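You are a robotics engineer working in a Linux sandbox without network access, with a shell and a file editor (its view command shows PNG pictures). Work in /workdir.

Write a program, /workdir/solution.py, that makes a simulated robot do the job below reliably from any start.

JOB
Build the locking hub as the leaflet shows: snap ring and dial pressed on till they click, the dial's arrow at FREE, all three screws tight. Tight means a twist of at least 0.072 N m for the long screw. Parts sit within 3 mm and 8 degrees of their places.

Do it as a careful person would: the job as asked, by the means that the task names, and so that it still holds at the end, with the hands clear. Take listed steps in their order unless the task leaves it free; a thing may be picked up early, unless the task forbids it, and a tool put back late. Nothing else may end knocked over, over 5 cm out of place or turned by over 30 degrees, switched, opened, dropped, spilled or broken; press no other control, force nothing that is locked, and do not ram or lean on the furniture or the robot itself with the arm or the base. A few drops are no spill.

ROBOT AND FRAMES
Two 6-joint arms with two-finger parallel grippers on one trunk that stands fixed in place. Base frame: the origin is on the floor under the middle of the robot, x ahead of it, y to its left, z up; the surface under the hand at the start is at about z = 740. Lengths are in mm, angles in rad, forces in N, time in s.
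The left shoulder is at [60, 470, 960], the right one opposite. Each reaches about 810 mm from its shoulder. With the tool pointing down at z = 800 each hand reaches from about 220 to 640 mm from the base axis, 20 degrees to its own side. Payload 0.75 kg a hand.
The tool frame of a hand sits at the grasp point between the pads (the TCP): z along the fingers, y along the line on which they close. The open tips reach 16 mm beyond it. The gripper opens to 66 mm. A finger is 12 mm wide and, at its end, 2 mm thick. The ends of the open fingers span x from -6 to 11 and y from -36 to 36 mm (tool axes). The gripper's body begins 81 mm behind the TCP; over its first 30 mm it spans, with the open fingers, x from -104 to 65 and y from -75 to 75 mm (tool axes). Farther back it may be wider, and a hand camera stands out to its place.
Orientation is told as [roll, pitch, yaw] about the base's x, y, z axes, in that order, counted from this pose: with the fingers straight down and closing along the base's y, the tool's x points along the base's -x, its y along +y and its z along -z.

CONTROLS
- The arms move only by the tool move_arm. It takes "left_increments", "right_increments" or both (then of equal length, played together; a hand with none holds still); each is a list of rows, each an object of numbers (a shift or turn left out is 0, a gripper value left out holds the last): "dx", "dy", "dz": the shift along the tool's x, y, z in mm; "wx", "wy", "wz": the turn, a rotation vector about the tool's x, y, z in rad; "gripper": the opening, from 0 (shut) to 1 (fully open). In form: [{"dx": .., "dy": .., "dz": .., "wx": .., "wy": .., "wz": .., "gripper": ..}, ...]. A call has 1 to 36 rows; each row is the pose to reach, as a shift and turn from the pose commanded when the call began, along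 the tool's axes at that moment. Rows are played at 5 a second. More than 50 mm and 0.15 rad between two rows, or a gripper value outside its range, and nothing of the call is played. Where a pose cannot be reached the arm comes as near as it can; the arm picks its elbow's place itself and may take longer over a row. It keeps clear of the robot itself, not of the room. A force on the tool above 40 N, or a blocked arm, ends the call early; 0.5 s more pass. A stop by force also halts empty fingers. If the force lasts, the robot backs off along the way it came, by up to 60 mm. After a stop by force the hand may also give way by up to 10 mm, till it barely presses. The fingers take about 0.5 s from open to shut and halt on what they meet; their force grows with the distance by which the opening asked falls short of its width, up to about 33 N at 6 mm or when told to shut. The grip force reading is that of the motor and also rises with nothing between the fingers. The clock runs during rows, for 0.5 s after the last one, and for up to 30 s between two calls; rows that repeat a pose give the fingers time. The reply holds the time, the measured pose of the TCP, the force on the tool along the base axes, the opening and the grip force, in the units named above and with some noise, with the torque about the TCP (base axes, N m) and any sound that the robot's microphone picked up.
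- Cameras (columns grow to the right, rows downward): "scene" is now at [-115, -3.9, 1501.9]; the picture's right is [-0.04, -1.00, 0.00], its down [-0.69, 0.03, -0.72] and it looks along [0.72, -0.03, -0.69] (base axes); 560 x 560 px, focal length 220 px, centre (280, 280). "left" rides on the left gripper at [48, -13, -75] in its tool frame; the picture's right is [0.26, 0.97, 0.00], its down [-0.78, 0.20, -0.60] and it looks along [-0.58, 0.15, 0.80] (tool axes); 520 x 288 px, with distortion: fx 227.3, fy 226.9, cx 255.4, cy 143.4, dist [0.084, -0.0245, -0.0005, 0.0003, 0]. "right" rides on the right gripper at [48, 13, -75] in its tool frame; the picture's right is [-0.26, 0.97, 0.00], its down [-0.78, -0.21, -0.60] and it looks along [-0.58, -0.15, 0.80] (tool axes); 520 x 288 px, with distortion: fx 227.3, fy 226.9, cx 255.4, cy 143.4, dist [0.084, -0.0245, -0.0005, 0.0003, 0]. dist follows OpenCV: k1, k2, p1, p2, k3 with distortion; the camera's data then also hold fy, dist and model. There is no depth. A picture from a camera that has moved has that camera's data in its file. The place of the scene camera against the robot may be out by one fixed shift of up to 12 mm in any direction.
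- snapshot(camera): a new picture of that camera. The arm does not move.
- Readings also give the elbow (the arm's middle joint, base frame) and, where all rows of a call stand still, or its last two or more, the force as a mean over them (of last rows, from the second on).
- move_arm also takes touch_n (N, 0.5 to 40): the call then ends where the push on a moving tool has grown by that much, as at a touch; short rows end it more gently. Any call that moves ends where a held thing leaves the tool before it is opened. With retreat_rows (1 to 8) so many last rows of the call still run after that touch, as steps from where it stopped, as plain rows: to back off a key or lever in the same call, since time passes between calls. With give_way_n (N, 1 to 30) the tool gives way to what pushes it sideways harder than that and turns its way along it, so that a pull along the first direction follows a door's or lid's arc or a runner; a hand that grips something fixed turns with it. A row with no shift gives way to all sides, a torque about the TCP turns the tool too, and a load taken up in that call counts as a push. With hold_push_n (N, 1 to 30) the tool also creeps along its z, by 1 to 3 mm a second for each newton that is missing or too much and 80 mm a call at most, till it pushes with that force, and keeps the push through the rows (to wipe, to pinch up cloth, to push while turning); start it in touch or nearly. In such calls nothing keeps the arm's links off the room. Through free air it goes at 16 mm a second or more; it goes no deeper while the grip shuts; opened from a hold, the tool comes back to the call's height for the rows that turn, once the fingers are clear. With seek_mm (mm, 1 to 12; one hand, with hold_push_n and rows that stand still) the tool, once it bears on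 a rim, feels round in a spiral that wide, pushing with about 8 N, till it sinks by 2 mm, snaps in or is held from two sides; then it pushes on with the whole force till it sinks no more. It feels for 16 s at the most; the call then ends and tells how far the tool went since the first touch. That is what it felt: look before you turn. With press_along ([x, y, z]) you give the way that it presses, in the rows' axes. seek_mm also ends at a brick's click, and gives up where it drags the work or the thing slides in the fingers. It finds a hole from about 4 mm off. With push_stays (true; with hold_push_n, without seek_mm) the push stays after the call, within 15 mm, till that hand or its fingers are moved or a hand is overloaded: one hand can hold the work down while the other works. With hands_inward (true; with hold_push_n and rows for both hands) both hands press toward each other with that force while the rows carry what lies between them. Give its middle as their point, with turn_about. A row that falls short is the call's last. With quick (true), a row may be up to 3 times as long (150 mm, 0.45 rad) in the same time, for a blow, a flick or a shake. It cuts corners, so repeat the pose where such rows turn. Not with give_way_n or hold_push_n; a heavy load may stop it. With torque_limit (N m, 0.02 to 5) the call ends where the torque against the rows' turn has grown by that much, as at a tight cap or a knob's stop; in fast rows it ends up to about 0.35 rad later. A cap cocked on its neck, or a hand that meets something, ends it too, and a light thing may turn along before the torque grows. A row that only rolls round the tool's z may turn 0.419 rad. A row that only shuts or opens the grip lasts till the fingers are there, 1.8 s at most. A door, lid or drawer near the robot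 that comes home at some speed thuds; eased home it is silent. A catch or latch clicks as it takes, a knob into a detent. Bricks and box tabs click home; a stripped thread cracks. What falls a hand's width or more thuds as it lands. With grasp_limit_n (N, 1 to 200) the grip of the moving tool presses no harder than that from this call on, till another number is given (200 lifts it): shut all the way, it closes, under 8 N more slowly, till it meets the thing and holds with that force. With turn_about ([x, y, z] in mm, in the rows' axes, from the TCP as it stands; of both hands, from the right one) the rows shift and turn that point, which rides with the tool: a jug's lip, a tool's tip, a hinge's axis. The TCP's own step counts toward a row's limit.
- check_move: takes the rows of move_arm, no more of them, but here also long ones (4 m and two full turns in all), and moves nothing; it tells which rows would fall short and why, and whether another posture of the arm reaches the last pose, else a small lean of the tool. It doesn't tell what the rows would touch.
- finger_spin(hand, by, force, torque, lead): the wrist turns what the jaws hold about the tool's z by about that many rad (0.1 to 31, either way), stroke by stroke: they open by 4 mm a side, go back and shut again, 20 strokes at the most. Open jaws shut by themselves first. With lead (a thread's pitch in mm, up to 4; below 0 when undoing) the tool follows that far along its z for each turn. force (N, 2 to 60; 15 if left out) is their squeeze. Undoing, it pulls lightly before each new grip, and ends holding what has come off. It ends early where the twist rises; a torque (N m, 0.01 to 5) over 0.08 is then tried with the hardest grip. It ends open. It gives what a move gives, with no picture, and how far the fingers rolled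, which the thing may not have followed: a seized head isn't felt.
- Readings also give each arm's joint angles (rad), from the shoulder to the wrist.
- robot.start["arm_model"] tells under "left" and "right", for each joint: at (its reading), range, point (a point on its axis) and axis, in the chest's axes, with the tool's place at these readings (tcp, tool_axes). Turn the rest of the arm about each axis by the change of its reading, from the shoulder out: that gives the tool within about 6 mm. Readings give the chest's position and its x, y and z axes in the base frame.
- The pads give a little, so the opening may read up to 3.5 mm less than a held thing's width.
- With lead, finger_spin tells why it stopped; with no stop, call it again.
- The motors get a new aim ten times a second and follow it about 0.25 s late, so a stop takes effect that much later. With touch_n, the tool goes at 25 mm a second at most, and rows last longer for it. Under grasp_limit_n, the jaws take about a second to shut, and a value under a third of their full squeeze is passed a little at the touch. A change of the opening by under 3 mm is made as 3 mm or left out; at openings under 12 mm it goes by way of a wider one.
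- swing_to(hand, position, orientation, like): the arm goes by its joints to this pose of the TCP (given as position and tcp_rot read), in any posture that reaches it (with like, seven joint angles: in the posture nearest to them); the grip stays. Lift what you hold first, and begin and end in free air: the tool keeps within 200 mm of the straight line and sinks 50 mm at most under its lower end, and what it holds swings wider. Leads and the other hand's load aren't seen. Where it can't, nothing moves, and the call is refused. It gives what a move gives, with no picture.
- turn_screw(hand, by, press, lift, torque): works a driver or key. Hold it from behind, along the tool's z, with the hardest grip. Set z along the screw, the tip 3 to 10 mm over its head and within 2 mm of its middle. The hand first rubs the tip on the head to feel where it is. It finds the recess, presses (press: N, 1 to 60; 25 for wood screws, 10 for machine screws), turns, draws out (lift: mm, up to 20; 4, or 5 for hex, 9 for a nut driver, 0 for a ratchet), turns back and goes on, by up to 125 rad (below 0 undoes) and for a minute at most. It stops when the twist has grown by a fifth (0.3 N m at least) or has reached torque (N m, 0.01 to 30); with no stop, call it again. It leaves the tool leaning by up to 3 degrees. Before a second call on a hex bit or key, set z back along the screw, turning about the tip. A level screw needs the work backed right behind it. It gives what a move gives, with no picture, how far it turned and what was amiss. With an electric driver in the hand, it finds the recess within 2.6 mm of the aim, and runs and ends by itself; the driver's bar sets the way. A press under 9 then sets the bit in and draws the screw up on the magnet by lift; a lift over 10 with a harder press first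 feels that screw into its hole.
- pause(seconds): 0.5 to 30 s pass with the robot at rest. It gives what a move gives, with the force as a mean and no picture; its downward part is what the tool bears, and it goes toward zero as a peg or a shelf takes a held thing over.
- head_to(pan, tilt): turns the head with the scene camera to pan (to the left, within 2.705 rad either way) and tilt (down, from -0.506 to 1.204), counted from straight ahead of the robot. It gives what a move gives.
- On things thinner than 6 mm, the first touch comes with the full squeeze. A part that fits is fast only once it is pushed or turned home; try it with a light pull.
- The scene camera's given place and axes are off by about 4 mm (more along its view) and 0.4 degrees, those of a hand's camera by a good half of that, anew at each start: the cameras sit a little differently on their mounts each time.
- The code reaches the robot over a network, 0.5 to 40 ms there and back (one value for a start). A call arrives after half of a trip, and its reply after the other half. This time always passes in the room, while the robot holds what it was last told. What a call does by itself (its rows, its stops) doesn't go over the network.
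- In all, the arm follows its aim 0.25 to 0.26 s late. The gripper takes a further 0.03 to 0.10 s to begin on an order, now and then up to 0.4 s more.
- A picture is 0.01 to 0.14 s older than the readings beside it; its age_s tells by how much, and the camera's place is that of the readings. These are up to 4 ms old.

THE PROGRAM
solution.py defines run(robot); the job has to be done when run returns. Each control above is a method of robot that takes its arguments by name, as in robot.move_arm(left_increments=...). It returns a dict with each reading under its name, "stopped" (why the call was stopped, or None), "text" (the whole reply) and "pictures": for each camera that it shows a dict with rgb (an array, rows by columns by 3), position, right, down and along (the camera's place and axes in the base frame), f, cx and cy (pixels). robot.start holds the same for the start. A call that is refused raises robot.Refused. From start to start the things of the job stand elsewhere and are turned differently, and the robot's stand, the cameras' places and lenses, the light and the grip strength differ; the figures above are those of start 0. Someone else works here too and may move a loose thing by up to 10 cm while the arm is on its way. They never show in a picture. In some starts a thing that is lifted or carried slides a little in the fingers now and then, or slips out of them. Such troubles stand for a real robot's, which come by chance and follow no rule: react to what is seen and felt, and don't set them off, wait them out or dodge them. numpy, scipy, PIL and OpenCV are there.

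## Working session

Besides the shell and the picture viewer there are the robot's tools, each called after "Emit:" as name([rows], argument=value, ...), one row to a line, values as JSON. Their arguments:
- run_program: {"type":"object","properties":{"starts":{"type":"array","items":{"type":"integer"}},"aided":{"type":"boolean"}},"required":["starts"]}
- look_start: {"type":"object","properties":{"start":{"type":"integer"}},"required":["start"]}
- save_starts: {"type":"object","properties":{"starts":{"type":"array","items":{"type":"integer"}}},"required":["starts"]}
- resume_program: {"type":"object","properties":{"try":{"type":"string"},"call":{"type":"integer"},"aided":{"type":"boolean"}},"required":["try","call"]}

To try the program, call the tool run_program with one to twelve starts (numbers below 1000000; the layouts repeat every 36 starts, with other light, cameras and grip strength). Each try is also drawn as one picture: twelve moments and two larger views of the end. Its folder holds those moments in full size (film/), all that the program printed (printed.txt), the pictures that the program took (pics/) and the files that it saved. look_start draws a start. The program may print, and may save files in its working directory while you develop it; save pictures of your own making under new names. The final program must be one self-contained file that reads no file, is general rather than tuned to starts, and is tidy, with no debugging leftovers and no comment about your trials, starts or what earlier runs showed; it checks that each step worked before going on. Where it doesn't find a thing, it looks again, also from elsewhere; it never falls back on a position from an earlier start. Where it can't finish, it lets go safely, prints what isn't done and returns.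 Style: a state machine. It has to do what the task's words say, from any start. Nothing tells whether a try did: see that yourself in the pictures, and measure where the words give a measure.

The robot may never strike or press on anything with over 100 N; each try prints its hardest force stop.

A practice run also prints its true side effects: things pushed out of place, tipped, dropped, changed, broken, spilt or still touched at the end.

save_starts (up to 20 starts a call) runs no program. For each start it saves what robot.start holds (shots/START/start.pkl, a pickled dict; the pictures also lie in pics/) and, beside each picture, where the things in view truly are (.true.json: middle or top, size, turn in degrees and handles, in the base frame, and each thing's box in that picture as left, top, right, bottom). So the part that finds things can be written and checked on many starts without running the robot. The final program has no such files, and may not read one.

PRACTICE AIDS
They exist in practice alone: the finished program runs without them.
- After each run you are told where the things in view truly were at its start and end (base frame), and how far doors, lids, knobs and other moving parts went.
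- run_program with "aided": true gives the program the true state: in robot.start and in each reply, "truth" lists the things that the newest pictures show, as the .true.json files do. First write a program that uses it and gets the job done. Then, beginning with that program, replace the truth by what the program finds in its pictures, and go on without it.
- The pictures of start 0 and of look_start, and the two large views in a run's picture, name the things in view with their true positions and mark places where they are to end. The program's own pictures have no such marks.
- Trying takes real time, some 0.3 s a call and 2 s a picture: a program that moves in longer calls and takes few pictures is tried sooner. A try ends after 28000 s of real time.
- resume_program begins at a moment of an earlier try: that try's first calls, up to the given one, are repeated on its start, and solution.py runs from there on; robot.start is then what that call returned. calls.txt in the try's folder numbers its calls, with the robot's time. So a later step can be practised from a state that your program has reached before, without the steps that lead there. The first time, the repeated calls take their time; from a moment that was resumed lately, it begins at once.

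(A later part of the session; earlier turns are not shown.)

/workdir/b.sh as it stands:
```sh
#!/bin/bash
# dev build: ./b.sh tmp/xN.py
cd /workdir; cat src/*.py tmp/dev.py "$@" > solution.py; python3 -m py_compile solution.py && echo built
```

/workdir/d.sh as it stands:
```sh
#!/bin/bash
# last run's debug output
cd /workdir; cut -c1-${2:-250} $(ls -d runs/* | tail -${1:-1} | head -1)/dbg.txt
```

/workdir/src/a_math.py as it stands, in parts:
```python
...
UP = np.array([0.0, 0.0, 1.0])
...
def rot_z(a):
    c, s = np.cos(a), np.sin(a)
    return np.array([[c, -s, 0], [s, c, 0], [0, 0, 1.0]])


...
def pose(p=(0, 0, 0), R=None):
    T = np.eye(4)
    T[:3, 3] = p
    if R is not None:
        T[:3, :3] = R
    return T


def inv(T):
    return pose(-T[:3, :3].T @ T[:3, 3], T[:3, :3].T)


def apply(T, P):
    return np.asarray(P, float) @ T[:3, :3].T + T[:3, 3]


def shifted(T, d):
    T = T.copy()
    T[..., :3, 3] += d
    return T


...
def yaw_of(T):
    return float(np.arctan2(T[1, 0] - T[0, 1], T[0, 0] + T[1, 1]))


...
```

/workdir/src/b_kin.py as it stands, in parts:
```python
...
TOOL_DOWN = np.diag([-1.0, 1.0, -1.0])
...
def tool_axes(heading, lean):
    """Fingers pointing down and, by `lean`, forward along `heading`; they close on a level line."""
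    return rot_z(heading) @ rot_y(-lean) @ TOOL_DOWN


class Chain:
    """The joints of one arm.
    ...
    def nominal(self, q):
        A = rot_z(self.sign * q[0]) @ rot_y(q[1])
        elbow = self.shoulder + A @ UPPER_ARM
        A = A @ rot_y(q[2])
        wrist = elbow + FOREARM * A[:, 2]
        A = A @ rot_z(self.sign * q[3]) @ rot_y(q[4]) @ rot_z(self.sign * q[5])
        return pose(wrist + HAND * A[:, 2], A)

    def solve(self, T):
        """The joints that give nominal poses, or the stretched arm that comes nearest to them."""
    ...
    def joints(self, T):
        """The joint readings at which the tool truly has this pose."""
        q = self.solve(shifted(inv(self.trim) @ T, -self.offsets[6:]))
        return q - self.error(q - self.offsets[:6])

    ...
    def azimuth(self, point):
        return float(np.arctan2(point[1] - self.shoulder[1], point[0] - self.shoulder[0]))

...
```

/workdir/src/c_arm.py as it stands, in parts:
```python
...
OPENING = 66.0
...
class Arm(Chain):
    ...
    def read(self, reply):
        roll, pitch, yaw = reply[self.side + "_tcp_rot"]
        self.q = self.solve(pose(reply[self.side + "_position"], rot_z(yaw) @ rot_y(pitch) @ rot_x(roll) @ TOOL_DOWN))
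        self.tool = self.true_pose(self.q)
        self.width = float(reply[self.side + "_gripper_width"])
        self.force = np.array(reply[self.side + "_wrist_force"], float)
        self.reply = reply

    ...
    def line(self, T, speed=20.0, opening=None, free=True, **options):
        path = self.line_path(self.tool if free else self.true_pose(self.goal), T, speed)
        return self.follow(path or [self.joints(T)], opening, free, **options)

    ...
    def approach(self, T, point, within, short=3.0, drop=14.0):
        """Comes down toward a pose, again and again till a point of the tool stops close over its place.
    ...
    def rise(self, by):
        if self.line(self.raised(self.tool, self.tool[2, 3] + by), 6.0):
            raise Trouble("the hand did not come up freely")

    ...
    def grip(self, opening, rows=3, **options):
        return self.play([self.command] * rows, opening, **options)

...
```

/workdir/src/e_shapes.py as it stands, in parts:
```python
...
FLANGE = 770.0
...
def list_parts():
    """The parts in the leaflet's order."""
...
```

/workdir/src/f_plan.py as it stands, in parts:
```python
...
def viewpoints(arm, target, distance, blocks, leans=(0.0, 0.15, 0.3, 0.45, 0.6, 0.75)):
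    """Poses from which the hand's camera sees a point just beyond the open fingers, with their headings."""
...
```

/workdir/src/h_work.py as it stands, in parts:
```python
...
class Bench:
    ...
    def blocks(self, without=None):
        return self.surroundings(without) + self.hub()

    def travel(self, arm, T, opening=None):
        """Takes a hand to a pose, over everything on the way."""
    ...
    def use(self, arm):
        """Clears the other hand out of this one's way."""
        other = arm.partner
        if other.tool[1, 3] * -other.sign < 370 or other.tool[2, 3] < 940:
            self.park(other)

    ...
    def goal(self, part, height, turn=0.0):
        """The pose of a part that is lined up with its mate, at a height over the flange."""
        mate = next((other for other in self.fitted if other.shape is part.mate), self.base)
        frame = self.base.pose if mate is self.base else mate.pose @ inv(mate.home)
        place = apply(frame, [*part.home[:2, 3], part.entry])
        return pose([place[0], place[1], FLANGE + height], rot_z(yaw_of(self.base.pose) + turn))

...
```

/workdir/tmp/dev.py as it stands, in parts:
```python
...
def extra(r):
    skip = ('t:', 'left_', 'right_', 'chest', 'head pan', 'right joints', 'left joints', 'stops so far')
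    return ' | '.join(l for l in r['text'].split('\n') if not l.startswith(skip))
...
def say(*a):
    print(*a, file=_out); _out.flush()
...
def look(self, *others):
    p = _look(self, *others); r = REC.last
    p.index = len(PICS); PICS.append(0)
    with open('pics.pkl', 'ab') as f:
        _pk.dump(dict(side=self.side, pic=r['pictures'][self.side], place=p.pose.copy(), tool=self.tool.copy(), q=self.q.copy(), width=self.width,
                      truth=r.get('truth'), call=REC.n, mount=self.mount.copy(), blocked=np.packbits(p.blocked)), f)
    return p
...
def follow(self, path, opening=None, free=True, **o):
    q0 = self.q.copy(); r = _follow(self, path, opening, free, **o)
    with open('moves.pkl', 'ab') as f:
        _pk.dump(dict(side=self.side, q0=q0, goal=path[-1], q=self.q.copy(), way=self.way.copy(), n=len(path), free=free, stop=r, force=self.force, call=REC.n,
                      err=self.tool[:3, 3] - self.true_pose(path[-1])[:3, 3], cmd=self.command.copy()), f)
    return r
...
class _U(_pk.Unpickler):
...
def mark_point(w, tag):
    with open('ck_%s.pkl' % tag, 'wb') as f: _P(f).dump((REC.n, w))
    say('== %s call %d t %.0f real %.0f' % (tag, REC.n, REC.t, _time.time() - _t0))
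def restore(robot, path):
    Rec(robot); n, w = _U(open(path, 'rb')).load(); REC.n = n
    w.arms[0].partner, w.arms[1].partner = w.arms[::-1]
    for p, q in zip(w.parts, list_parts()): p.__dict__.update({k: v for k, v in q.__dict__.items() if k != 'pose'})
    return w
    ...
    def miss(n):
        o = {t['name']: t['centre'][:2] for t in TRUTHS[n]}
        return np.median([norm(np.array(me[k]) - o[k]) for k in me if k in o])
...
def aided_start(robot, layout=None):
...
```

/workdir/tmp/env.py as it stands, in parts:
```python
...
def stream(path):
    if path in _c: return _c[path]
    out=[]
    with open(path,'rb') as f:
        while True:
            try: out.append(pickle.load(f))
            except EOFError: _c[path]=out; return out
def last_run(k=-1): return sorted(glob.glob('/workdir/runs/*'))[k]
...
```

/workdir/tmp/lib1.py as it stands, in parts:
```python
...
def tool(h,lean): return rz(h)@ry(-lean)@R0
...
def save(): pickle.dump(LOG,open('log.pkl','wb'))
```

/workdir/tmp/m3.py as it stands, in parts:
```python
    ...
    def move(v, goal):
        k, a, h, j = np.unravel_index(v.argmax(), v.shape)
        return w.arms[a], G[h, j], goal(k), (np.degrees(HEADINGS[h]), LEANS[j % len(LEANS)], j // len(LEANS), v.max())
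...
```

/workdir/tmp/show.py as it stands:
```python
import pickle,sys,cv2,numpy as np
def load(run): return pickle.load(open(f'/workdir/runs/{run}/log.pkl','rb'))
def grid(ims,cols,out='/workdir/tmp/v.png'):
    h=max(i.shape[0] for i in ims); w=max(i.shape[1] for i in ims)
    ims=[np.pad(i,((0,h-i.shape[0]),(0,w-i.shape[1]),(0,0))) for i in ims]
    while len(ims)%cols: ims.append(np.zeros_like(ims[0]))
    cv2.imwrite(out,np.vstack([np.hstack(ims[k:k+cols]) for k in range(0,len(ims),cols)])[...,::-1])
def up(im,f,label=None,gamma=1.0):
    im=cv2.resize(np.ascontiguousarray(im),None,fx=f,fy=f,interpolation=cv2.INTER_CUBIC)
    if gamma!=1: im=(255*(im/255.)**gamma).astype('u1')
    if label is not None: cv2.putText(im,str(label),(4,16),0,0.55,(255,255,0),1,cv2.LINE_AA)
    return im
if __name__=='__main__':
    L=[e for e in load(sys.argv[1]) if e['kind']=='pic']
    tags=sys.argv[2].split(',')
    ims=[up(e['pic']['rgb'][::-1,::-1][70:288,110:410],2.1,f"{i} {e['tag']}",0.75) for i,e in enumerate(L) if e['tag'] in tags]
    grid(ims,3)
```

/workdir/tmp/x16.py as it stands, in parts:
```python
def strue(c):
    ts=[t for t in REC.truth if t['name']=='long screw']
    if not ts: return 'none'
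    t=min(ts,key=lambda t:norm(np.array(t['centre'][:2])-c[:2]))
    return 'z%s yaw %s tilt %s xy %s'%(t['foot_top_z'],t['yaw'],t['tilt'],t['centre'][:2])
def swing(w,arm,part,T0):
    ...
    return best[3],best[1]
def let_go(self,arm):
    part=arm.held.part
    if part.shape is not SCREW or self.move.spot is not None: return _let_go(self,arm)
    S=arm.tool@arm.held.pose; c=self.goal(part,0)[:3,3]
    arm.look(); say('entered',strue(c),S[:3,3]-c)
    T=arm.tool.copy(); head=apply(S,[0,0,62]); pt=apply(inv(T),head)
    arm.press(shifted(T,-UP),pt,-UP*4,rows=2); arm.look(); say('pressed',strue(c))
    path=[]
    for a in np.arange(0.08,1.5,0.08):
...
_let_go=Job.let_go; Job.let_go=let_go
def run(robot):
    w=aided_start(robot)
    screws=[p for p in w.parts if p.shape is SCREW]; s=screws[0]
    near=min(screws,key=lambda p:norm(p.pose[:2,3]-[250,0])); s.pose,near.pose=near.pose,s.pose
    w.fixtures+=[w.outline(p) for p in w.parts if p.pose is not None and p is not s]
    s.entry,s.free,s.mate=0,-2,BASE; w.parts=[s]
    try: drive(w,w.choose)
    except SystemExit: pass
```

```bash
cd /workdir
python3 - <<'E'
exec(open('/workdir/tmp/env.py').read())
np.set_printoptions(precision=1)
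for s in (1,12):
    M=[m for m in stream('runs/038_start%d/moves.pkl'%s) if not m['free'] and m['n']>12]
    C=Chain('left')
    L=np.array([(C.solve(m['cmd'])-m['q'])*1000 for m in M])
    print(s,len(M))
    for k,l in enumerate(L): print(k,l, end=' | ' if k%2==0 else '\n')
E
grep -h "finger_force\|force 3" runs/03[5-8]*/dbg.txt | awk '{print $4}' | sort | uniq -c | head -30
```

```text
1 31
0 [ 0.3 17.7 -7.2  2.2  0.5 -7.8] | 1 [  0.2 -17.4   4.   -1.3   3.2  -2.3]
2 [-2.5 -7.2 -4.6  0.3  6.4 -2.8] | 3 [ -1.7 -12.9   3.3   3.7   1.9 -14.8]
4 [ -3.5  -9.2  -2.9   1.9   5.4 -10.3] | 5 [ -2.7 -12.    0.5   0.5   3.1 -14. ]
6 [ -1.4 -11.2  -2.    2.8   7.6  -8.3] | 7 [-1.6 -7.3 -7.9  1.9 11.7 -9.1]
8 [ -1.5 -10.1  -3.4   2.1   7.2  -9.1] | 9 [ -2.4 -11.6  -0.5   1.8   6.7 -11.2]
10 [ -1.7  -9.8  -3.9   2.9   8.1 -12.5] | 11 [ -2.3 -11.7   1.8   5.1   3.7 -15.9]
12 [ -2.7 -12.9   0.9  -2.2   0.7  -8.1] | 13 [ -2.2  -9.3  -3.8   0.3   7.6 -11.5]
14 [-2.9 -8.3 -6.4  0.3  9.3 -7.2] | 15 [  0.4 -10.2  -3.2  -3.7  11.2  -5.6]
16 [ -0.4 -11.8   3.7  -0.4   3.2 -22.4] | 17 [ -1.7 -10.3   1.3  -1.9  -3.3 -20. ]
18 [ -1.4 -13.5   1.1  -4.5   1.7  -9.1] | 19 [ -2.3  -8.5  -2.5  -2.4   2.4 -21.7]
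20 [ -1.8  -6.5  -5.9  -4.8   5.8 -20.5] | 21 [ -1.2  -5.9  -7.4  -6.4   8.1 -16.3]
22 [ -1.6  -8.2  -2.7  -3.9   2.3 -14.6] | 23 [ -1.7 -12.   -1.6  -4.6   4.2 -11.4]
24 [ -3.5  -5.3  -8.1  -3.2   5.6 -17.7] | 25 [ -2.  -11.3  -3.5  -4.5   4.1  -9.8]
26 [ -1.  -12.6   1.4  -4.6   1.9 -12.7] | 27 [ -2.  -10.8  -4.5  -3.9   6.7 -15. ]
28 [ -1.4  -9.8   0.4  -5.3  -0.7 -14.9] | 29 [ -1.   -9.5   0.   -7.5  -1.5 -10.8]
30 [ -2.3 -11.1  -4.9  -3.8   6.   -8.3] | 12 30
0 [-1.4  8.1  4.7  7.6 -7.8 -5.2] | 1 [-1.  19.6 -8.3  0.9 -0.5  0.9]
2 [-1.1 14.4 -4.2 -0.1 -0.8  3.5] | 3 [-2.2 13.8 -3.6  2.8  1.8 -2.1]
4 [-2.4 16.7 -9.2  4.2  4.  -0.1] | 5 [ -2.   18.  -14.1  -1.1   8.9  -4.3]
6 [ -0.7  17.6 -16.2  -9.2  10.4   4.6] | 7 [ -2.2  17.7 -17.   -9.4  14.3  13.1]
8 [ -3.5  20.3 -17.8   6.8  11.5  -2.2] | 9 [ -2.1  19.  -15.4  -7.8  12.1   4.7]
10 [ -0.5  24.3 -29.1  -8.3  17.3  11.9] | 11 [ -3.5  20.  -16.7   0.6  11.5   6.1]
12 [-1.4 14.9 -6.7  0.5  1.4  5.4] | 13 [ -3.2  17.  -12.6   2.    9.5  -0.3]
14 [ -2.4  19.1 -15.   -4.   11.4   6. ] | 15 [ -2.6  22.3 -23.1  -5.   17.3   8.8]
16 [ -2.   20.  -20.6  -3.8  14.2   8.6] | 17 [ -3.3  18.9 -15.3  -0.9  12.7   2.4]
18 [ -4.   21.8 -21.    1.1  16.1   3.6] | 19 [ -1.8  19.  -14.4   3.6   7.   -1.7]
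20 [ -1.6  21.  -22.4 -12.3  17.1  15.3] | 21 [-1.3 11.5 -0.5  2.2 -2.7  0.1]
22 [ -2.6  24.7 -27.9  -5.5  20.2  10.2] | 23 [ -1.4  16.7 -15.1   1.2   7.4   1.5]
24 [ -3.2  17.1 -10.7   5.    7.2  -0.6] | 25 [  0.4  16.5 -10.8  -9.2   3.4  -1.2]
26 [-5.  15.3 -4.3 -2.3 10.7 -1.9] | 27 [ -3.6  18.  -15.    1.4  12.2  -8. ]
28 [-5.3 16.5 -7.1 -2.2 13.3 -3. ] | 29 [-2.6 11.7  0.6  0.8 -0.5 -8.3]
      1 32.4
      1 32.6
      2 32.7
      1 32.8
      2 32.9
      1 33.0
      2 33.1
      3 33.2
      2 33.3
```

```bash
cd /workdir && python3 - <<'E'
s=open('tmp/x16.py').read()
head=s[:s.index('def let_go')]
open('tmp/x17.py','w').write(head+'''
def run(robot):
    layout=1 if robot.start['left_position'][1]>60 else 12
    self=restore(robot,'/workdir/runs/038_start%d/ck_t.pkl'%layout); arm=self.move.arm; part=self.part
    c=self.goal(part,0)[:3,3]
    part.low=60.5; T0=pose([c[0],c[1],FLANGE-6])
    Ts,lean=swing(self,arm,part,T0); Q=[arm.joints(T) for T in Ts]; pt=apply(inv(Ts[0]),T0[:3,3]+UP*62)
    self.travel(arm,shifted(Ts[0],UP*25),17)
    way=arm.approach(Ts[0],pt,1.0,4.0); arm.follow([way(2),way(0)])
    for k in range(17 if layout==1 else 27):
        arm.grip(0,1,grasp_limit_n=200); arm.follow(Q[2::2],free=False); arm.grip(17,1); arm.follow(Q[::-1][2::2]+[Q[0]])
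    arm.look(); say(strue(c)); mark_point(self,'u')
    for limit in (0.02,0.03,0.04,0.05,0.06,0.07,0.08,0.09,0.1,0.12)*2:
        arm.rise(12); way=arm.approach(Ts[0],pt,0.7,4.0); arm.follow([way(2),way(0)])
        m0=arm.miss(Ts[0],pt)@rot_z(arm.azimuth(c)); y0=yaw_of(arm.tool@pose(R=TOOL_DOWN))
        arm.grip(0,3,grasp_limit_n=200); wd=arm.width; t0=np.array(arm.reply[arm.side+'_ft_torque'])
        st=arm.follow([Q[0]+(Q[k//2]-Q[0])*0+((Q[k//2]+Q[(k+1)//2])/2-Q[0]) for k in range(1,14)],free=False,torque_limit=limit); tq=np.array(arm.reply[arm.side+'_ft_torque'])
        say(limit,'m0',np.round(m0,1),'w',wd,arm.width,'turned %.2f'%(y0-yaw_of(arm.tool@pose(R=TOOL_DOWN))),'tq',t0[2],tq[2],'STOP' if st else '-', extra(arm.reply)[:150])
        arm.grip(17,2); arm.look(); say('    ',strue(c))
    if layout==1:
        for force,torque in ((15,0.05),(60,0.072),(60,0.1),(60,0.2)):
            arm.rise(12); T=shifted(Ts[8],Ts[8][:3,0]*pt[0]); way=arm.approach(T,pt,0.7,4.0); arm.follow([way(2),way(0)])
            r=REC.finger_spin(hand=arm.side,by=2.0,force=force,torque=torque,lead=0.8); arm.read(r); arm.command=arm.nominal(arm.q)
            say('spin',force,torque,r['text']); arm.look(); say('    ',strue(c))
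''')
E
./b.sh tmp/x17.py; sed -n 65p runs/038_start1/calls.txt | cut -c1-100; sed -n 59p runs/038_start12/calls.txt | cut -c1-100
```

```text
built
65 98.8 s snapshot
59 89.0 s snapshot
```

Emit:
resume_program(try="038_start1", call=65, aided=true)

```text
start 1: the program ran to its end; ended at 673 s after 276 calls; force stops 0; side effects: none; picture: runs/039_start1/film.png
truly, at the start (base frame, mm): dowel pin middle [433.0, 255.0, 744.0], turned -178.0 degrees; dowel pin middle [436.0, 504.0, 753.0], turned 111.0 degrees; bronze thrust washer middle [320.0, 378.0, 766.0], turned -89.0 degrees; drive gear middle [278.0, 482.0, 756.0], turned 124.0 degrees; return spring middle [487.0, 460.0, 753.0], turned 73.0 degrees; hub body middle [346.0, 5.0, 757.0], turned -169.0 degrees; clutch ring middle [303.0, -130.0, 747.0], turned 70.0 degrees; nylon cam middle [373.0, -269.0, 753.0], turned 86.0 degrees; hub cover middle [500.0, -16.0, 750.0], turned 90.0 degrees; long screw middle [538.0, 214.0, 784.0], turned -94.0 degrees; long screw middle [535.0, 174.0, 784.0], turned -94.0 degrees; hub dial middle [577.0, -116.0, 752.0], turned 77.0 degrees; gear board middle [355.0, 368.0, 753.0], turned -89.0 degrees; long screw holder middle [538.0, 214.0, 766.0], turned -94.0 degrees; stubby screwdriver middle [658.0, -155.0, 794.0], turned -109.0 degrees; screwdriver holder middle [657.0, -151.0, 760.0], turned -102.0 degrees
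truly, at the end (base frame, mm): bronze thrust washer middle [320.0, 378.0, 766.0], turned -89.0 degrees; drive gear middle [278.0, 482.0, 756.0], turned 124.0 degrees; return spring middle [487.0, 460.0, 753.0], turned 73.0 degrees; hub body middle [346.0, 5.0, 757.0], turned -169.0 degrees; clutch ring middle [303.0, -130.0, 747.0], turned 70.0 degrees; nylon cam middle [373.0, -269.0, 753.0], turned 86.0 degrees; hub cover middle [500.0, -16.0, 750.0], turned 90.0 degrees; long screw middle [542.0, 254.0, 784.0], turned -94.0 degrees; long screw middle [538.0, 214.0, 784.0], turned -94.0 degrees; long screw middle [483.0, 135.0, 801.0], turned 160.0 degrees; hub dial middle [577.0, -116.0, 752.0], turned 77.0 degrees; long screw holder middle [538.0, 214.0, 766.0], turned -94.0 degrees; hub leaflet middle [717.0, 162.0, 873.0], turned -96.0 degrees; gear board middle [355.0, 368.0, 753.0], turned -89.0 degrees; stubby screwdriver middle [658.0, -155.0, 794.0], turned -109.0 degrees; screwdriver holder middle [657.0, -151.0, 760.0], turned -102.0 degrees
```

```bash
cd /workdir && cut -c1-220 runs/039_start1/dbg.txt | grep -v approach | head -30; tail -30 runs/039_start1/dbg.txt | cut -c1-300; grep -n "^layout" runs/038_start1/dbg.txt; python3 -c "
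import pickle
exec(open('tmp/env.py').read())
P=stream('runs/038_start1/pics.pkl'); print(P[22]['tool'][:3,3],P[22]['call'])"
```

```text
swing lean 0.0 span 132.9262084703511
z[769.0, 833.0] yaw 160.0 tilt 0 xy [483.0, 135.0]
== u call 137 t 343 real 229
0.02 m0 [0.2 0.5 0. ] w 0.0 0.0 turned 0.52 tq 0.03 0.01 - 
     z[769.0, 833.0] yaw 160.0 tilt 0 xy [483.0, 135.0]
0.03 m0 [-0.2  0.5  0.4] w 0.0 0.0 turned 0.52 tq 0.0 0.02 - 
     z[769.0, 833.0] yaw 160.0 tilt 0 xy [483.0, 135.0]
0.04 m0 [-0.1  1.1 -0.2] w 0.0 0.0 turned 0.51 tq 0.02 -0.02 - 
     z[769.0, 833.0] yaw 160.0 tilt 0 xy [483.0, 135.0]
0.05 m0 [-0.3 -0.1  0.2] w 0.0 0.0 turned 0.52 tq 0.02 0.04 - 
     z[769.0, 833.0] yaw 160.0 tilt 0 xy [483.0, 135.0]
0.06 m0 [-0.  -0.2  0.4] w 0.0 0.0 turned 0.51 tq 0.02 0.04 - 
     z[769.0, 833.0] yaw 160.0 tilt 0 xy [483.0, 135.0]
0.07 m0 [-0.1 -0.3 -0.7] w 0.0 0.0 turned 0.52 tq 0.01 -0.02 - 
     z[769.0, 833.0] yaw 160.0 tilt 0 xy [483.0, 135.0]
0.08 m0 [ 0.5 -0.7  0.6] w 0.0 0.0 turned 0.52 tq 0.03 0.01 - 
     z[769.0, 833.0] yaw 160.0 tilt 0 xy [483.0, 135.0]
0.09 m0 [ 0.9 -0.3  1.3] w 0.0 0.0 turned 0.52 tq 0.02 0.02 - 
     z[769.0, 833.0] yaw 160.0 tilt 0 xy [483.0, 135.0]
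0.1 m0 [ 0.5 -0.3  1. ] w 0.0 0.0 turned 0.52 tq -0.02 0.05 - 
     z[769.0, 833.0] yaw 160.0 tilt 0 xy [483.0, 135.0]
0.12 m0 [-0.1 -0.5  0.6] w 0.0 0.0 turned 0.52 tq 0.02 0.03 - 
     z[769.0, 833.0] yaw 160.0 tilt 0 xy [483.0, 135.0]
0.02 m0 [0.8 0.2 0.4] w 0.0 0.0 turned 0.52 tq 0.0 0.01 - 
     z[769.0, 833.0] yaw 160.0 tilt 0 xy [483.0, 135.0]
0.03 m0 [-0.2  1.  -0.2] w 0.0 0.0 turned 0.53 tq -0.03 0.0 - 
     z[769.0, 833.0] yaw 160.0 tilt 0 xy [483.0, 135.0]
0.04 m0 [0.1 0.1 0.9] w 0.0 0.0 turned 0.53 tq 0.0 0.0 - 
     z[769.0, 833.0] yaw 160.0 tilt 0 xy [483.0, 135.0]
0.05 m0 [-0.3  0.2  0. ] w 0.0 0.0 turned 0.52 tq 0.01 0.05 - 
stopped: the jaws are shut, and hold nothing
     z[769.0, 833.0] yaw 160.0 tilt 0 xy [483.0, 135.0]
   approach 1 [-0.17  0.47  0.06]
  [340] STOPPED: the jaws are shut, and hold nothing
spin 60 0.2 t: 672.6
left_position: [470.7, 160.0, 840.7]
left_tcp_rot: [0.005, 0.009, -1.401]
left_wrist_force: [-0.1, -0.4, 2.4]
left_mean force: [0.21, -0.36, 2.43]
left_ft_torque: [0.11, 0.15, -0.01]
left_gripper_width: 0.2
left_finger_force: 0.1
left_joint angles: [0.651, 0.691, 0.0, 1.265, -0.01, 1.189, -0.749]
left_elbow: [249.2, 326.1, 1153.0]
right_position: [391.5, 7.9, 810.7]
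right_tcp_rot: [-0.03, -0.722, 1.277]
right_wrist_force: [-0.7, -0.2, -1.0]
right_mean force: [0.06, 0.1, 0.2]
right_ft_torque: [-0.01, -0.01, 0.02]
right_gripper_width: 66.0
right_finger_force: 0.1
right_joint angles: [0.887, 0.663, 0.0, 1.635, 0.995, 0.272, -1.276]
right_elbow: [206.1, -289.8, 1160.1]
chest position: [-0.0, 0.1, 960.0]
chest axes: [[1.0, 0.0, 0.0], [0.0, 1.0, 0.0], [0.0, 0.0, 1.0]]
head pan, tilt: [0.227, 0.834]
fingers rolled: 0.0
strokes: 0
stopped: the jaws are shut, and hold nothing
     z[769.0, 833.0] yaw 160.0 tilt 0 xy [483.0, 135.0]
1:layout 1
[476.7  142.2  867.87] 65
```

```bash
cd /workdir && python3 - <<'E'
s=open('tmp/dev.py').read()
s=s.replace("for p, q in zip(w.parts, list_parts()):","for p, q in zip(w.parts, list_parts() if len(w.parts) == 14 else []):")
open('tmp/dev.py','w').write(s)
s=open('tmp/x17.py').read()
s=s.replace("say('spin',force,torque,r['text'])","say('spin',force,torque,extra(r))")
open('tmp/x17.py','w').write(s)
E
./b.sh tmp/x17.py
```

```text
built
```

Emit:
resume_program(try="038_start1", call=65, aided=true)

```text
start 1: the program ran to its end; ended at 675 s after 274 calls; force stops 0; side effects: hub screw2 is still touched; picture: runs/040_start1/film.png
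truly, at the start (base frame, mm): dowel pin middle [433.0, 255.0, 744.0], turned -178.0 degrees; dowel pin middle [436.0, 504.0, 753.0], turned 111.0 degrees; bronze thrust washer middle [320.0, 378.0, 766.0], turned -89.0 degrees; drive gear middle [278.0, 482.0, 756.0], turned 124.0 degrees; return spring middle [487.0, 460.0, 753.0], turned 73.0 degrees; hub body middle [346.0, 5.0, 757.0], turned -169.0 degrees; clutch ring middle [303.0, -130.0, 747.0], turned 70.0 degrees; nylon cam middle [373.0, -269.0, 753.0], turned 86.0 degrees; hub cover middle [500.0, -16.0, 750.0], turned 90.0 degrees; long screw middle [538.0, 214.0, 784.0], turned -94.0 degrees; long screw middle [535.0, 174.0, 784.0], turned -94.0 degrees; hub dial middle [577.0, -116.0, 752.0], turned 77.0 degrees; gear board middle [355.0, 368.0, 753.0], turned -89.0 degrees; long screw holder middle [538.0, 214.0, 766.0], turned -94.0 degrees; stubby screwdriver middle [658.0, -155.0, 794.0], turned -109.0 degrees; screwdriver holder middle [657.0, -151.0, 760.0], turned -102.0 degrees
truly, at the end (base frame, mm): bronze thrust washer middle [320.0, 378.0, 766.0], turned -89.0 degrees; drive gear middle [278.0, 482.0, 756.0], turned 124.0 degrees; return spring middle [487.0, 460.0, 753.0], turned 73.0 degrees; hub body middle [346.0, 5.0, 757.0], turned -169.0 degrees; clutch ring middle [303.0, -130.0, 747.0], turned 70.0 degrees; nylon cam middle [373.0, -269.0, 753.0], turned 86.0 degrees; hub cover middle [500.0, -16.0, 750.0], turned 90.0 degrees; long screw middle [542.0, 254.0, 784.0], turned -94.0 degrees; long screw middle [538.0, 214.0, 784.0], turned -94.0 degrees; long screw middle [483.0, 135.0, 796.0], turned -100.0 degrees; hub dial middle [577.0, -116.0, 752.0], turned 77.0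 degrees; long screw holder middle [538.0, 214.0, 766.0], turned -94.0 degrees; hub leaflet middle [717.0, 162.0, 873.0], turned -96.0 degrees; gear board middle [355.0, 368.0, 753.0], turned -89.0 degrees; stubby screwdriver middle [658.0, -155.0, 794.0], turned -109.0 degrees; screwdriver holder middle [657.0, -151.0, 760.0], turned -102.0 degrees
```

```bash
cd /workdir && ./d.sh 1 260 | grep -v approach
```

```text
swing lean 0.0 span 132.9262084703511
z[764.0, 828.0] yaw -101.0 tilt 0 xy [483.0, 135.0]
== u call 140 t 352 real 285
  [148] STOPPED: stopped in row 3 (left hand): the torque grew by the amount asked; the commanded pose is now the measured one
0.02 m0 [ 0.3 -0.5 -1.3] w 7.8 7.8 turned 0.02 tq -0.01 -0.06 STOP stopped in row 3 (left hand): the torque grew by the amount asked; the commanded pose is now the measured one
     z[764.0, 828.0] yaw -101.0 tilt 0 xy [483.0, 135.0]
  [156] STOPPED: stopped in row 3 (left hand): the torque grew by the amount asked; the commanded pose is now the measured one
0.03 m0 [-0.1  0.1  0.3] w 7.4 7.4 turned 0.01 tq -0.02 -0.02 STOP stopped in row 3 (left hand): the torque grew by the amount asked; the commanded pose is now the measured one
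     z[764.0, 828.0] yaw -101.0 tilt 0 xy [483.0, 135.0]
  [164] STOPPED: stopped in row 3 (left hand): the torque grew by the amount asked; the commanded pose is now the measured one
0.04 m0 [ 0.6 -0.3  1.5] w 7.4 7.6 turned 0.02 tq 0.04 -0.01 STOP stopped in row 3 (left hand): the torque grew by the amount asked; the commanded pose is now the measured one
     z[764.0, 828.0] yaw -101.0 tilt 0 xy [482.0, 135.0]
  [174] STOPPED: stopped in row 3 (left hand): the torque grew by the amount asked; the commanded pose is now the measured one
0.05 m0 [0.7 0.6 1.6] w 7.4 7.2 turned 0.07 tq 0.06 -0.04 STOP stopped in row 3 (left hand): the torque grew by the amount asked; the commanded pose is now the measured one
     z[764.0, 828.0] yaw -101.0 tilt 0 xy [483.0, 135.0]
  [183] STOPPED: stopped in row 3 (left hand): the torque grew by the amount asked; the commanded pose is now the measured one
0.06 m0 [0.9 0.1 1.8] w 7.4 7.6 turned 0.02 tq 0.02 -0.02 STOP stopped in row 3 (left hand): the torque grew by the amount asked; the commanded pose is now the measured one
     z[764.0, 828.0] yaw -101.0 tilt 0 xy [483.0, 135.0]
0.07 m0 [-0.2 -0.3 -1.1] w 7.8 7.8 turned 0.51 tq 0.01 0.07 - 
     z[764.0, 828.0] yaw -101.0 tilt 0 xy [483.0, 135.0]
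0.08 m0 [-0.1 -0.2 -0.3] w 7.8 7.8 turned 0.51 tq 0.06 0.11 - 
     z[764.0, 828.0] yaw -101.0 tilt 0 xy [483.0, 135.0]
  [211] STOPPED: stopped in row 3 (left hand): the torque grew by the amount asked; the commanded pose is now the measured one
0.09 m0 [ 0.8 -0.5  0.5] w 7.4 7.3 turned 0.09 tq 0.02 -0.03 STOP stopped in row 3 (left hand): the torque grew by the amount asked; the commanded pose is now the measured one
     z[764.0, 828.0] yaw -101.0 tilt 0 xy [483.0, 135.0]
  [218] STOPPED: stopped in row 5 (left hand): the torque grew by the amount asked; the commanded pose is now the measured one
0.1 m0 [-0.9  0.7  0.2] w 7.4 7.4 turned 0.13 tq 0.04 -0.03 STOP stopped in row 5 (left hand): the torque grew by the amount asked; the commanded pose is now the measured one
     z[764.0, 828.0] yaw -101.0 tilt 0 xy [483.0, 135.0]
0.12 m0 [0.4 0.4 1.2] w 7.4 7.4 turned 0.52 tq -0.01 0.04 - 
     z[764.0, 828.0] yaw -101.0 tilt 0 xy [482.0, 135.0]
  [234] STOPPED: stopped in row 3 (left hand): the torque grew by the amount asked; the commanded pose is now the measured one
0.02 m0 [-0.3  0.2 -0. ] w 7.7 7.7 turned 0.02 tq 0.02 -0.05 STOP stopped in row 3 (left hand): the torque grew by the amount asked; the commanded pose is now the measured one
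     z[764.0, 828.0] yaw -101.0 tilt 0 xy [483.0, 135.0]
  [242] STOPPED: stopped in row 2 (left hand): the torque grew by the amount asked; the commanded pose is now the measured one
0.03 m0 [1.7 0.3 0.4] w 7.4 7.4 turned 0.02 tq 0.0 -0.03 STOP stopped in row 2 (left hand): the torque grew by the amount asked; the commanded pose is now the measured one
     z[764.0, 828.0] yaw -101.0 tilt 0 xy [483.0, 135.0]
  [250] STOPPED: stopped in row 9 (left hand): the torque grew by the amount asked; the commanded pose is now the measured one
0.04 m0 [-0.8 -0.  -0.7] w 7.8 7.9 turned 0.27 tq 0.04 -0.08 STOP stopped in row 9 (left hand): the torque grew by the amount asked; the commanded pose is now the measured one
     z[764.0, 828.0] yaw -101.0 tilt 0 xy [483.0, 135.0]
  [258] STOPPED: stopped in row 9 (left hand): the torque grew by the amount asked; the commanded pose is now the measured one
0.05 m0 [-0.4  0.1 -0. ] w 7.7 7.9 turned 0.31 tq 0.03 -0.01 STOP stopped in row 9 (left hand): the torque grew by the amount asked; the commanded pose is now the measured one
     z[764.0, 828.0] yaw -101.0 tilt 0 xy [483.0, 135.0]
  [267] STOPPED: stopped in row 3 (left hand): the torque grew by the amount asked; the commanded pose is now the measured one
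0.06 m0 [-0.1  0.7  0.5] w 7.4 7.4 turned 0.06 tq 0.03 -0.04 STOP stopped in row 3 (left hand): the torque grew by the amount asked; the commanded pose is now the measured one
     z[764.0, 828.0] yaw -101.0 tilt 0 xy [483.0, 135.0]
0.07 m0 [-0.2 -0.2 -0.5] w 7.8 7.8 turned 0.51 tq 0.05 0.07 - 
     z[764.0, 828.0] yaw -101.0 tilt 0 xy [482.0, 135.0]
  [283] STOPPED: stopped in row 3 (left hand): the torque grew by the amount asked; the commanded pose is now the measured one
0.08 m0 [0.2 0.4 1. ] w 7.4 7.4 turned 0.05 tq 0.02 0.02 STOP stopped in row 3 (left hand): the torque grew by the amount asked; the commanded pose is now the measured one
     z[764.0, 828.0] yaw -101.0 tilt 0 xy [483.0, 135.0]
0.09 m0 [-0.2  0.3  0.6] w 7.4 7.4 turned 0.51 tq 0.05 0.04 - 
     z[764.0, 828.0] yaw -101.0 tilt 0 xy [482.0, 135.0]
  [298] STOPPED: stopped in row 3 (left hand): the torque grew by the amount asked; the commanded pose is now the measured one
0.1 m0 [ 0.1 -0.1  0.2] w 7.4 7.3 turned 0.07 tq -0.01 -0.05 STOP stopped in row 3 (left hand): the torque grew by the amount asked; the commanded pose is now the measured one
     z[764.0, 828.0] yaw -101.0 tilt 0 xy [482.0, 135.0]
0.12 m0 [0.9 0.3 0.7] w 7.4 7.4 turned 0.51 tq -0.04 0.08 - 
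     z[764.0, 828.0] yaw -101.0 tilt 0 xy [482.0, 135.0]
  [318] STOPPED: the twist at the wrist rose to the torque asked for
spin 15 0.05 fingers rolled: 0.279 | strokes: 2 | stopped: the twist at the wrist rose to the torque asked for
     z[764.0, 828.0] yaw -101.0 tilt 0 xy [482.0, 135.0]
  [326] STOPPED: the grip shut on nothing
spin 60 0.072 fingers rolled: 1.065 | strokes: 2 | stopped: the grip shut on nothing
     z[764.0, 828.0] yaw -100.0 tilt 0 xy [482.0, 135.0]
  [333] STOPPED: the jaws are shut, and hold nothing
spin 60 0.1 fingers rolled: 0.0 | strokes: 0 | stopped: the jaws are shut, and hold nothing
     z[764.0, 828.0] yaw -100.0 tilt 0 xy [483.0, 135.0]
  [338] STOPPED: the jaws are shut, and hold nothing
spin 60 0.2 fingers rolled: 0.0 | strokes: 0 | stopped: the jaws are shut, and hold nothing
     z[764.0, 828.0] yaw -100.0 tilt 0 xy [483.0, 135.0]
```

```bash
cd /workdir
python3 - <<'E'
import pickle,glob,json
T=pickle.load(open('tmp/truths.pkl','rb'))
for n in sorted(T):
    d=[t for t in T[n] if t['name']=='stubby screwdriver']; h=[t for t in T[n] if t['name']=='screwdriver holder']
    if d: print(n,d[0]['centre'],d[0]['size'],d[0]['yaw'],d[0]['tilt'],d[0]['foot_top_z'],d[0].get('handles'),h and (h[0]['centre'],h[0]['yaw']))
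E
cat > tmp/x18.py <<'E'
def run(robot):
    w=aided_start(robot); t=w.fx['stubby screwdriver']; h=np.array(t['handles'][0],float)
    arm=w.arms[1]; w.use(arm)
    views=viewpoints(arm,h,170,w.blocks(),leans=(0,0.3,0.6,0.75,0.9))
    for turn,lean in ((0,0),(0,0.3),(-0.8,0.6),(0.8,0.6),(0,0.9)):
        w.travel(arm,min(views,key=lambda v:abs(v[0]-turn)+2*abs(v[1]-lean))[2],OPENING); arm.look()
    R=tool_axes(arm.azimuth(h),0.6); T=pose(h-R@[3,0,10],R)
    w.travel(arm,shifted(T,UP*50)); arm.look(); arm.line(shifted(T,UP*20),8); arm.look(); arm.line(T,5); arm.look()
    arm.grip(0,4,grasp_limit_n=200); say('w',arm.width); arm.look(); arm.rise(20); arm.look(); arm.rise(35); arm.look()
    say([t for t in REC.truth if 'stubby' in t['name']])
    arm.line(shifted(pose([400,-120,900],arm.tool[:3,:3]),0),15); arm.look()
    tip=apply(arm.tool,[3,0,10])-UP*65; eye=arm.partner
    for d,lean,turn in ((150,0.75,0),(135,0.9,0.4),(135,1.1,-0.4),(135,1.2,0.8)):
        views=viewpoints(eye,tip,d,w.blocks(),leans=(0.6,0.75,0.9,1.1,1.2))
        w.travel(eye,min(views,key=lambda v:abs(v[0]-turn)+2*abs(v[1]-lean))[2],OPENING); eye.look()
        say([t for t in REC.truth if 'stubby' in t['name']])
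E
./b.sh tmp/x18.py
```

```text
1 [658.0, -155.0, 794.0] [95.0, 36.0, 33.0] -109.0 84 [745.0, 843.0] [[659.0, -152.0, 820.0]] ([657.0, -151.0, 760.0], -102.0)
2 [515.0, -96.0, 794.0] [95.0, 36.0, 33.0] -66.0 84 [745.0, 843.0] [[514.0, -93.0, 820.0]] ([512.0, -93.0, 760.0], -59.0)
3 [598.0, -251.0, 794.0] [95.0, 36.0, 33.0] -99.0 84 [745.0, 843.0] [[599.0, -247.0, 820.0]] ([597.0, -246.0, 760.0], -93.0)
4 [556.0, -339.0, 794.0] [95.0, 36.0, 33.0] -59.0 84 [745.0, 843.0] [[554.0, -336.0, 820.0]] ([552.0, -336.0, 760.0], -53.0)
5 [616.0, -228.0, 794.0] [95.0, 36.0, 33.0] -111.0 84 [745.0, 843.0] [[617.0, -225.0, 820.0]] []
7 [647.0, -158.0, 794.0] [95.0, 36.0, 33.0] -78.0 84 [745.0, 843.0] [[646.0, -154.0, 820.0]] []
8 [584.0, -175.0, 794.0] [95.0, 36.0, 33.0] -93.0 84 [745.0, 843.0] [[585.0, -172.0, 820.0]] ([583.0, -171.0, 760.0], -87.0)
10 [555.0, -277.0, 794.0] [95.0, 36.0, 33.0] -97.0 84 [745.0, 843.0] [[555.0, -274.0, 820.0]] ([554.0, -273.0, 760.0], -90.0)
11 [627.0, -194.0, 794.0] [95.0, 36.0, 33.0] -83.0 84 [745.0, 843.0] [[626.0, -190.0, 820.0]] ([625.0, -190.0, 760.0], -77.0)
12 [531.0, -299.0, 794.0] [95.0, 36.0, 33.0] -97.0 84 [745.0, 843.0] [[531.0, -296.0, 820.0]] ([529.0, -295.0, 760.0], -91.0)
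built
```

Emit:
run_program(starts=[12], aided=true)

```text
start 12: the program ran to its end; ended at 95 s after 59 calls; force stops 0; side effects: hub driver is still touched; picture: runs/041_start12/film.png
truly, at the start (base frame, mm): dowel pin middle [606.0, 134.0, 753.0], turned 151.0 degrees; dowel pin middle [474.0, 257.0, 753.0], turned -101.0 degrees; bronze thrust washer middle [302.0, 151.0, 766.0], turned -67.0 degrees; drive gear middle [433.0, 78.0, 758.0], turned 132.0 degrees; return spring middle [561.0, 0.0, 753.0], turned 172.0 degrees; hub body middle [446.0, -413.0, 757.0], turned -24.0 degrees; clutch ring middle [315.0, -227.0, 747.0], turned 52.0 degrees; nylon cam middle [340.0, -537.0, 753.0], turned -172.0 degrees; hub cover middle [583.0, -175.0, 750.0], turned 58.0 degrees; snap ring middle [324.0, 85.0, 767.0], turned -67.0 degrees; long screw middle [543.0, 183.0, 784.0], turned -105.0 degrees; long screw middle [533.0, 145.0, 784.0], turned -105.0 degrees; long screw middle [523.0, 106.0, 784.0], turned -105.0 degrees; hub dial middle [426.0, -176.0, 752.0], turned -157.0 degrees; gear board middle [338.0, 156.0, 753.0], turned -67.0 degrees; stubby screwdriver middle [531.0, -299.0, 794.0], turned -97.0 degrees
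truly, at the end (base frame, mm): dowel pin middle [606.0, 134.0, 753.0], turned 151.0 degrees; bronze thrust washer middle [302.0, 151.0, 766.0], turned -67.0 degrees; drive gear middle [433.0, 78.0, 758.0], turned 132.0 degrees; return spring middle [561.0, 0.0, 753.0], turned 172.0 degrees; hub body middle [446.0, -413.0, 757.0], turned -24.0 degrees; clutch ring middle [315.0, -227.0, 747.0], turned 52.0 degrees; nylon cam middle [340.0, -537.0, 753.0], turned -172.0 degrees; hub cover middle [583.0, -175.0, 750.0], turned 58.0 degrees; snap ring middle [324.0, 85.0, 767.0], turned -67.0 degrees; long screw middle [523.0, 106.0, 784.0], turned -105.0 degrees; hub dial middle [426.0, -176.0, 752.0], turned -157.0 degrees; stubby screwdriver middle [402.0, -126.0, 863.0], turned -84.0 degrees; screwdriver holder middle [529.0, -295.0, 760.0], turned -91.0 degrees; gear board middle [338.0, 156.0, 753.0], turned -67.0 degrees; long screw holder middle [533.0, 145.0, 766.0], turned -105.0 degrees; hub leaflet middle [785.0, -1.0, 873.0], turned -91.0 degrees
```

```bash
cd /workdir && ./d.sh 1 260 | tail -8; python3 - <<'E'
exec(open('/workdir/tmp/env.py').read())
P=stream(last_run()+'/pics.pkl'); print(len(P))
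ims=[cv2.resize((255*(e['pic']['rgb'][::-1,::-1][:,116:404]/255)**.7).astype('u1'),(330,330),interpolation=cv2.INTER_CUBIC) for e in P[10:]]
grid(ims[:16],4)
E
```

```text
  hub right pic 9 score 0.88 [ 1.72 -0.52 -1.23 -0.01 -0.1   0.02]
  calibrated 10 rms 1.21 [-0.41  0.22  0.09  2.49  0.    1.69  3.76  1.66  5.14] [-1.62  0.45 -0.52  4.8   5.49 -2.04 11.63 -2.62  3.89] [447. -65.]
w 30.9
[{'name': 'stubby screwdriver', 'centre': [528.0, -297.0, 845.0], 'size': [95.0, 36.0, 33.0], 'yaw': -87.0, 'tilt': 81, 'foot_top_z': [796.0, 895.0], 'handles': [[527.0, -292.0, 871.0]]}]
[{'name': 'stubby screwdriver', 'centre': [404.0, -127.0, 864.0], 'size': [95.0, 36.0, 33.0], 'yaw': -86.0, 'tilt': 79, 'foot_top_z': [814.0, 914.0], 'handles': [[403.0, -122.0, 889.0]]}]
[{'name': 'stubby screwdriver', 'centre': [402.0, -126.0, 863.0], 'size': [95.0, 36.0, 33.0], 'yaw': -85.0, 'tilt': 79, 'foot_top_z': [813.0, 913.0], 'handles': [[402.0, -121.0, 889.0]]}]
[{'name': 'stubby screwdriver', 'centre': [402.0, -126.0, 863.0], 'size': [95.0, 36.0, 33.0], 'yaw': -85.0, 'tilt': 79, 'foot_top_z': [813.0, 913.0], 'handles': [[402.0, -120.0, 889.0]]}]
[{'name': 'stubby screwdriver', 'centre': [402.0, -126.0, 863.0], 'size': [95.0, 36.0, 33.0], 'yaw': -84.0, 'tilt': 79, 'foot_top_z': [813.0, 914.0], 'handles': [[402.0, -120.0, 889.0]]}]
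26
```

View /workdir/tmp/v.png

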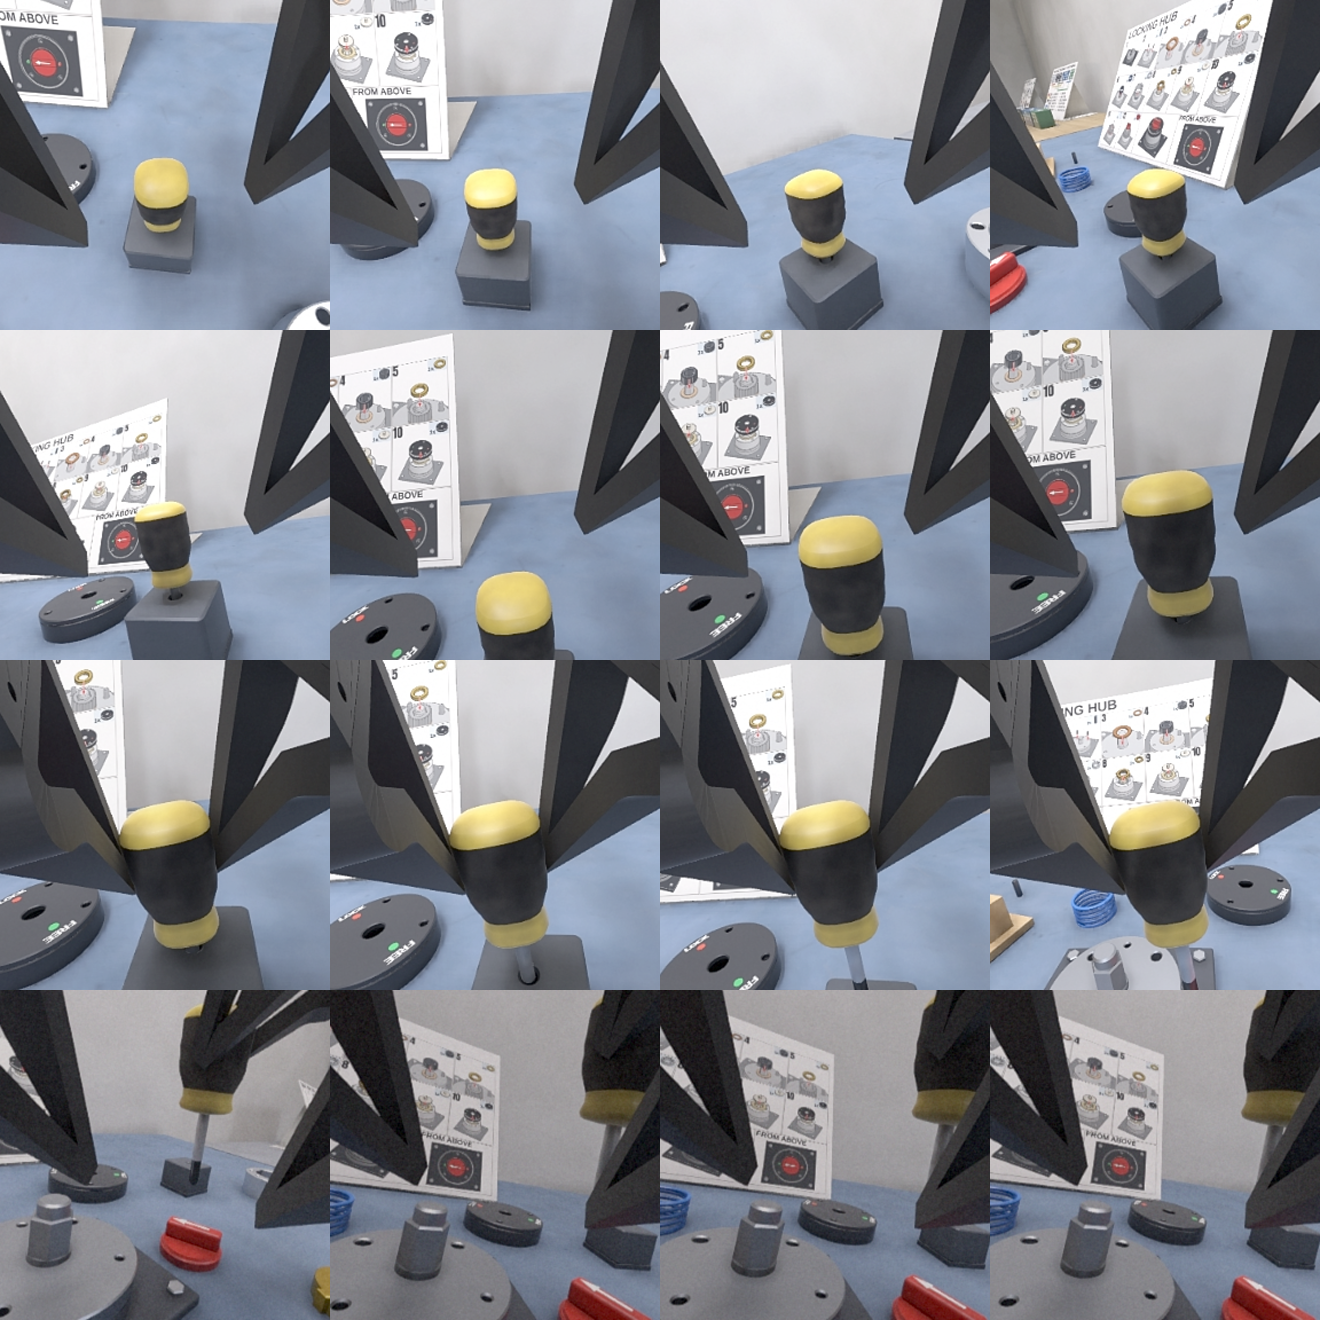

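```bash
cd /workdir && python3 - <<'E'
exec(open('/workdir/tmp/env.py').read())
P=stream(last_run()+'/pics.pkl')
def cr(i,x0,y0,w,h,z):
    im=(255*(P[i]['pic']['rgb'][::-1,::-1]/255)**.55).astype('u1')[y0:y0+h,x0:x0+w]
    return cv2.resize(im,None,fx=z,fy=z,interpolation=cv2.INTER_CUBIC)
ims=[cr(10,220,120,66,132,5),cr(14,225,135,66,132,5),cr(22,250,0,110,220,3),cr(20,200,68,110,220,3)]
from PIL import Image
Image.fromarray(np.hstack(ims)).save('tmp/v.png')
for i in (14,17,22): print(P[i]['place'].round(3))
E
```

```text
[[  -0.37    0.12    0.92  381.42]
 [   0.91   -0.17    0.39 -369.49]
 [   0.2     0.98   -0.05  853.91]
 [   0.      0.      0.      1.  ]]
[[  -0.13    0.36    0.93  445.06]
 [   0.98   -0.09    0.17 -312.79]
 [   0.14    0.93   -0.34  868.12]
 [   0.      0.      0.      1.  ]]
[[  0.73   0.27   0.62 322.33]
 [  0.66  -0.06  -0.75  -1.1 ]
 [ -0.17   0.96  -0.22 865.38]
 [  0.     0.     0.     1.  ]]
```

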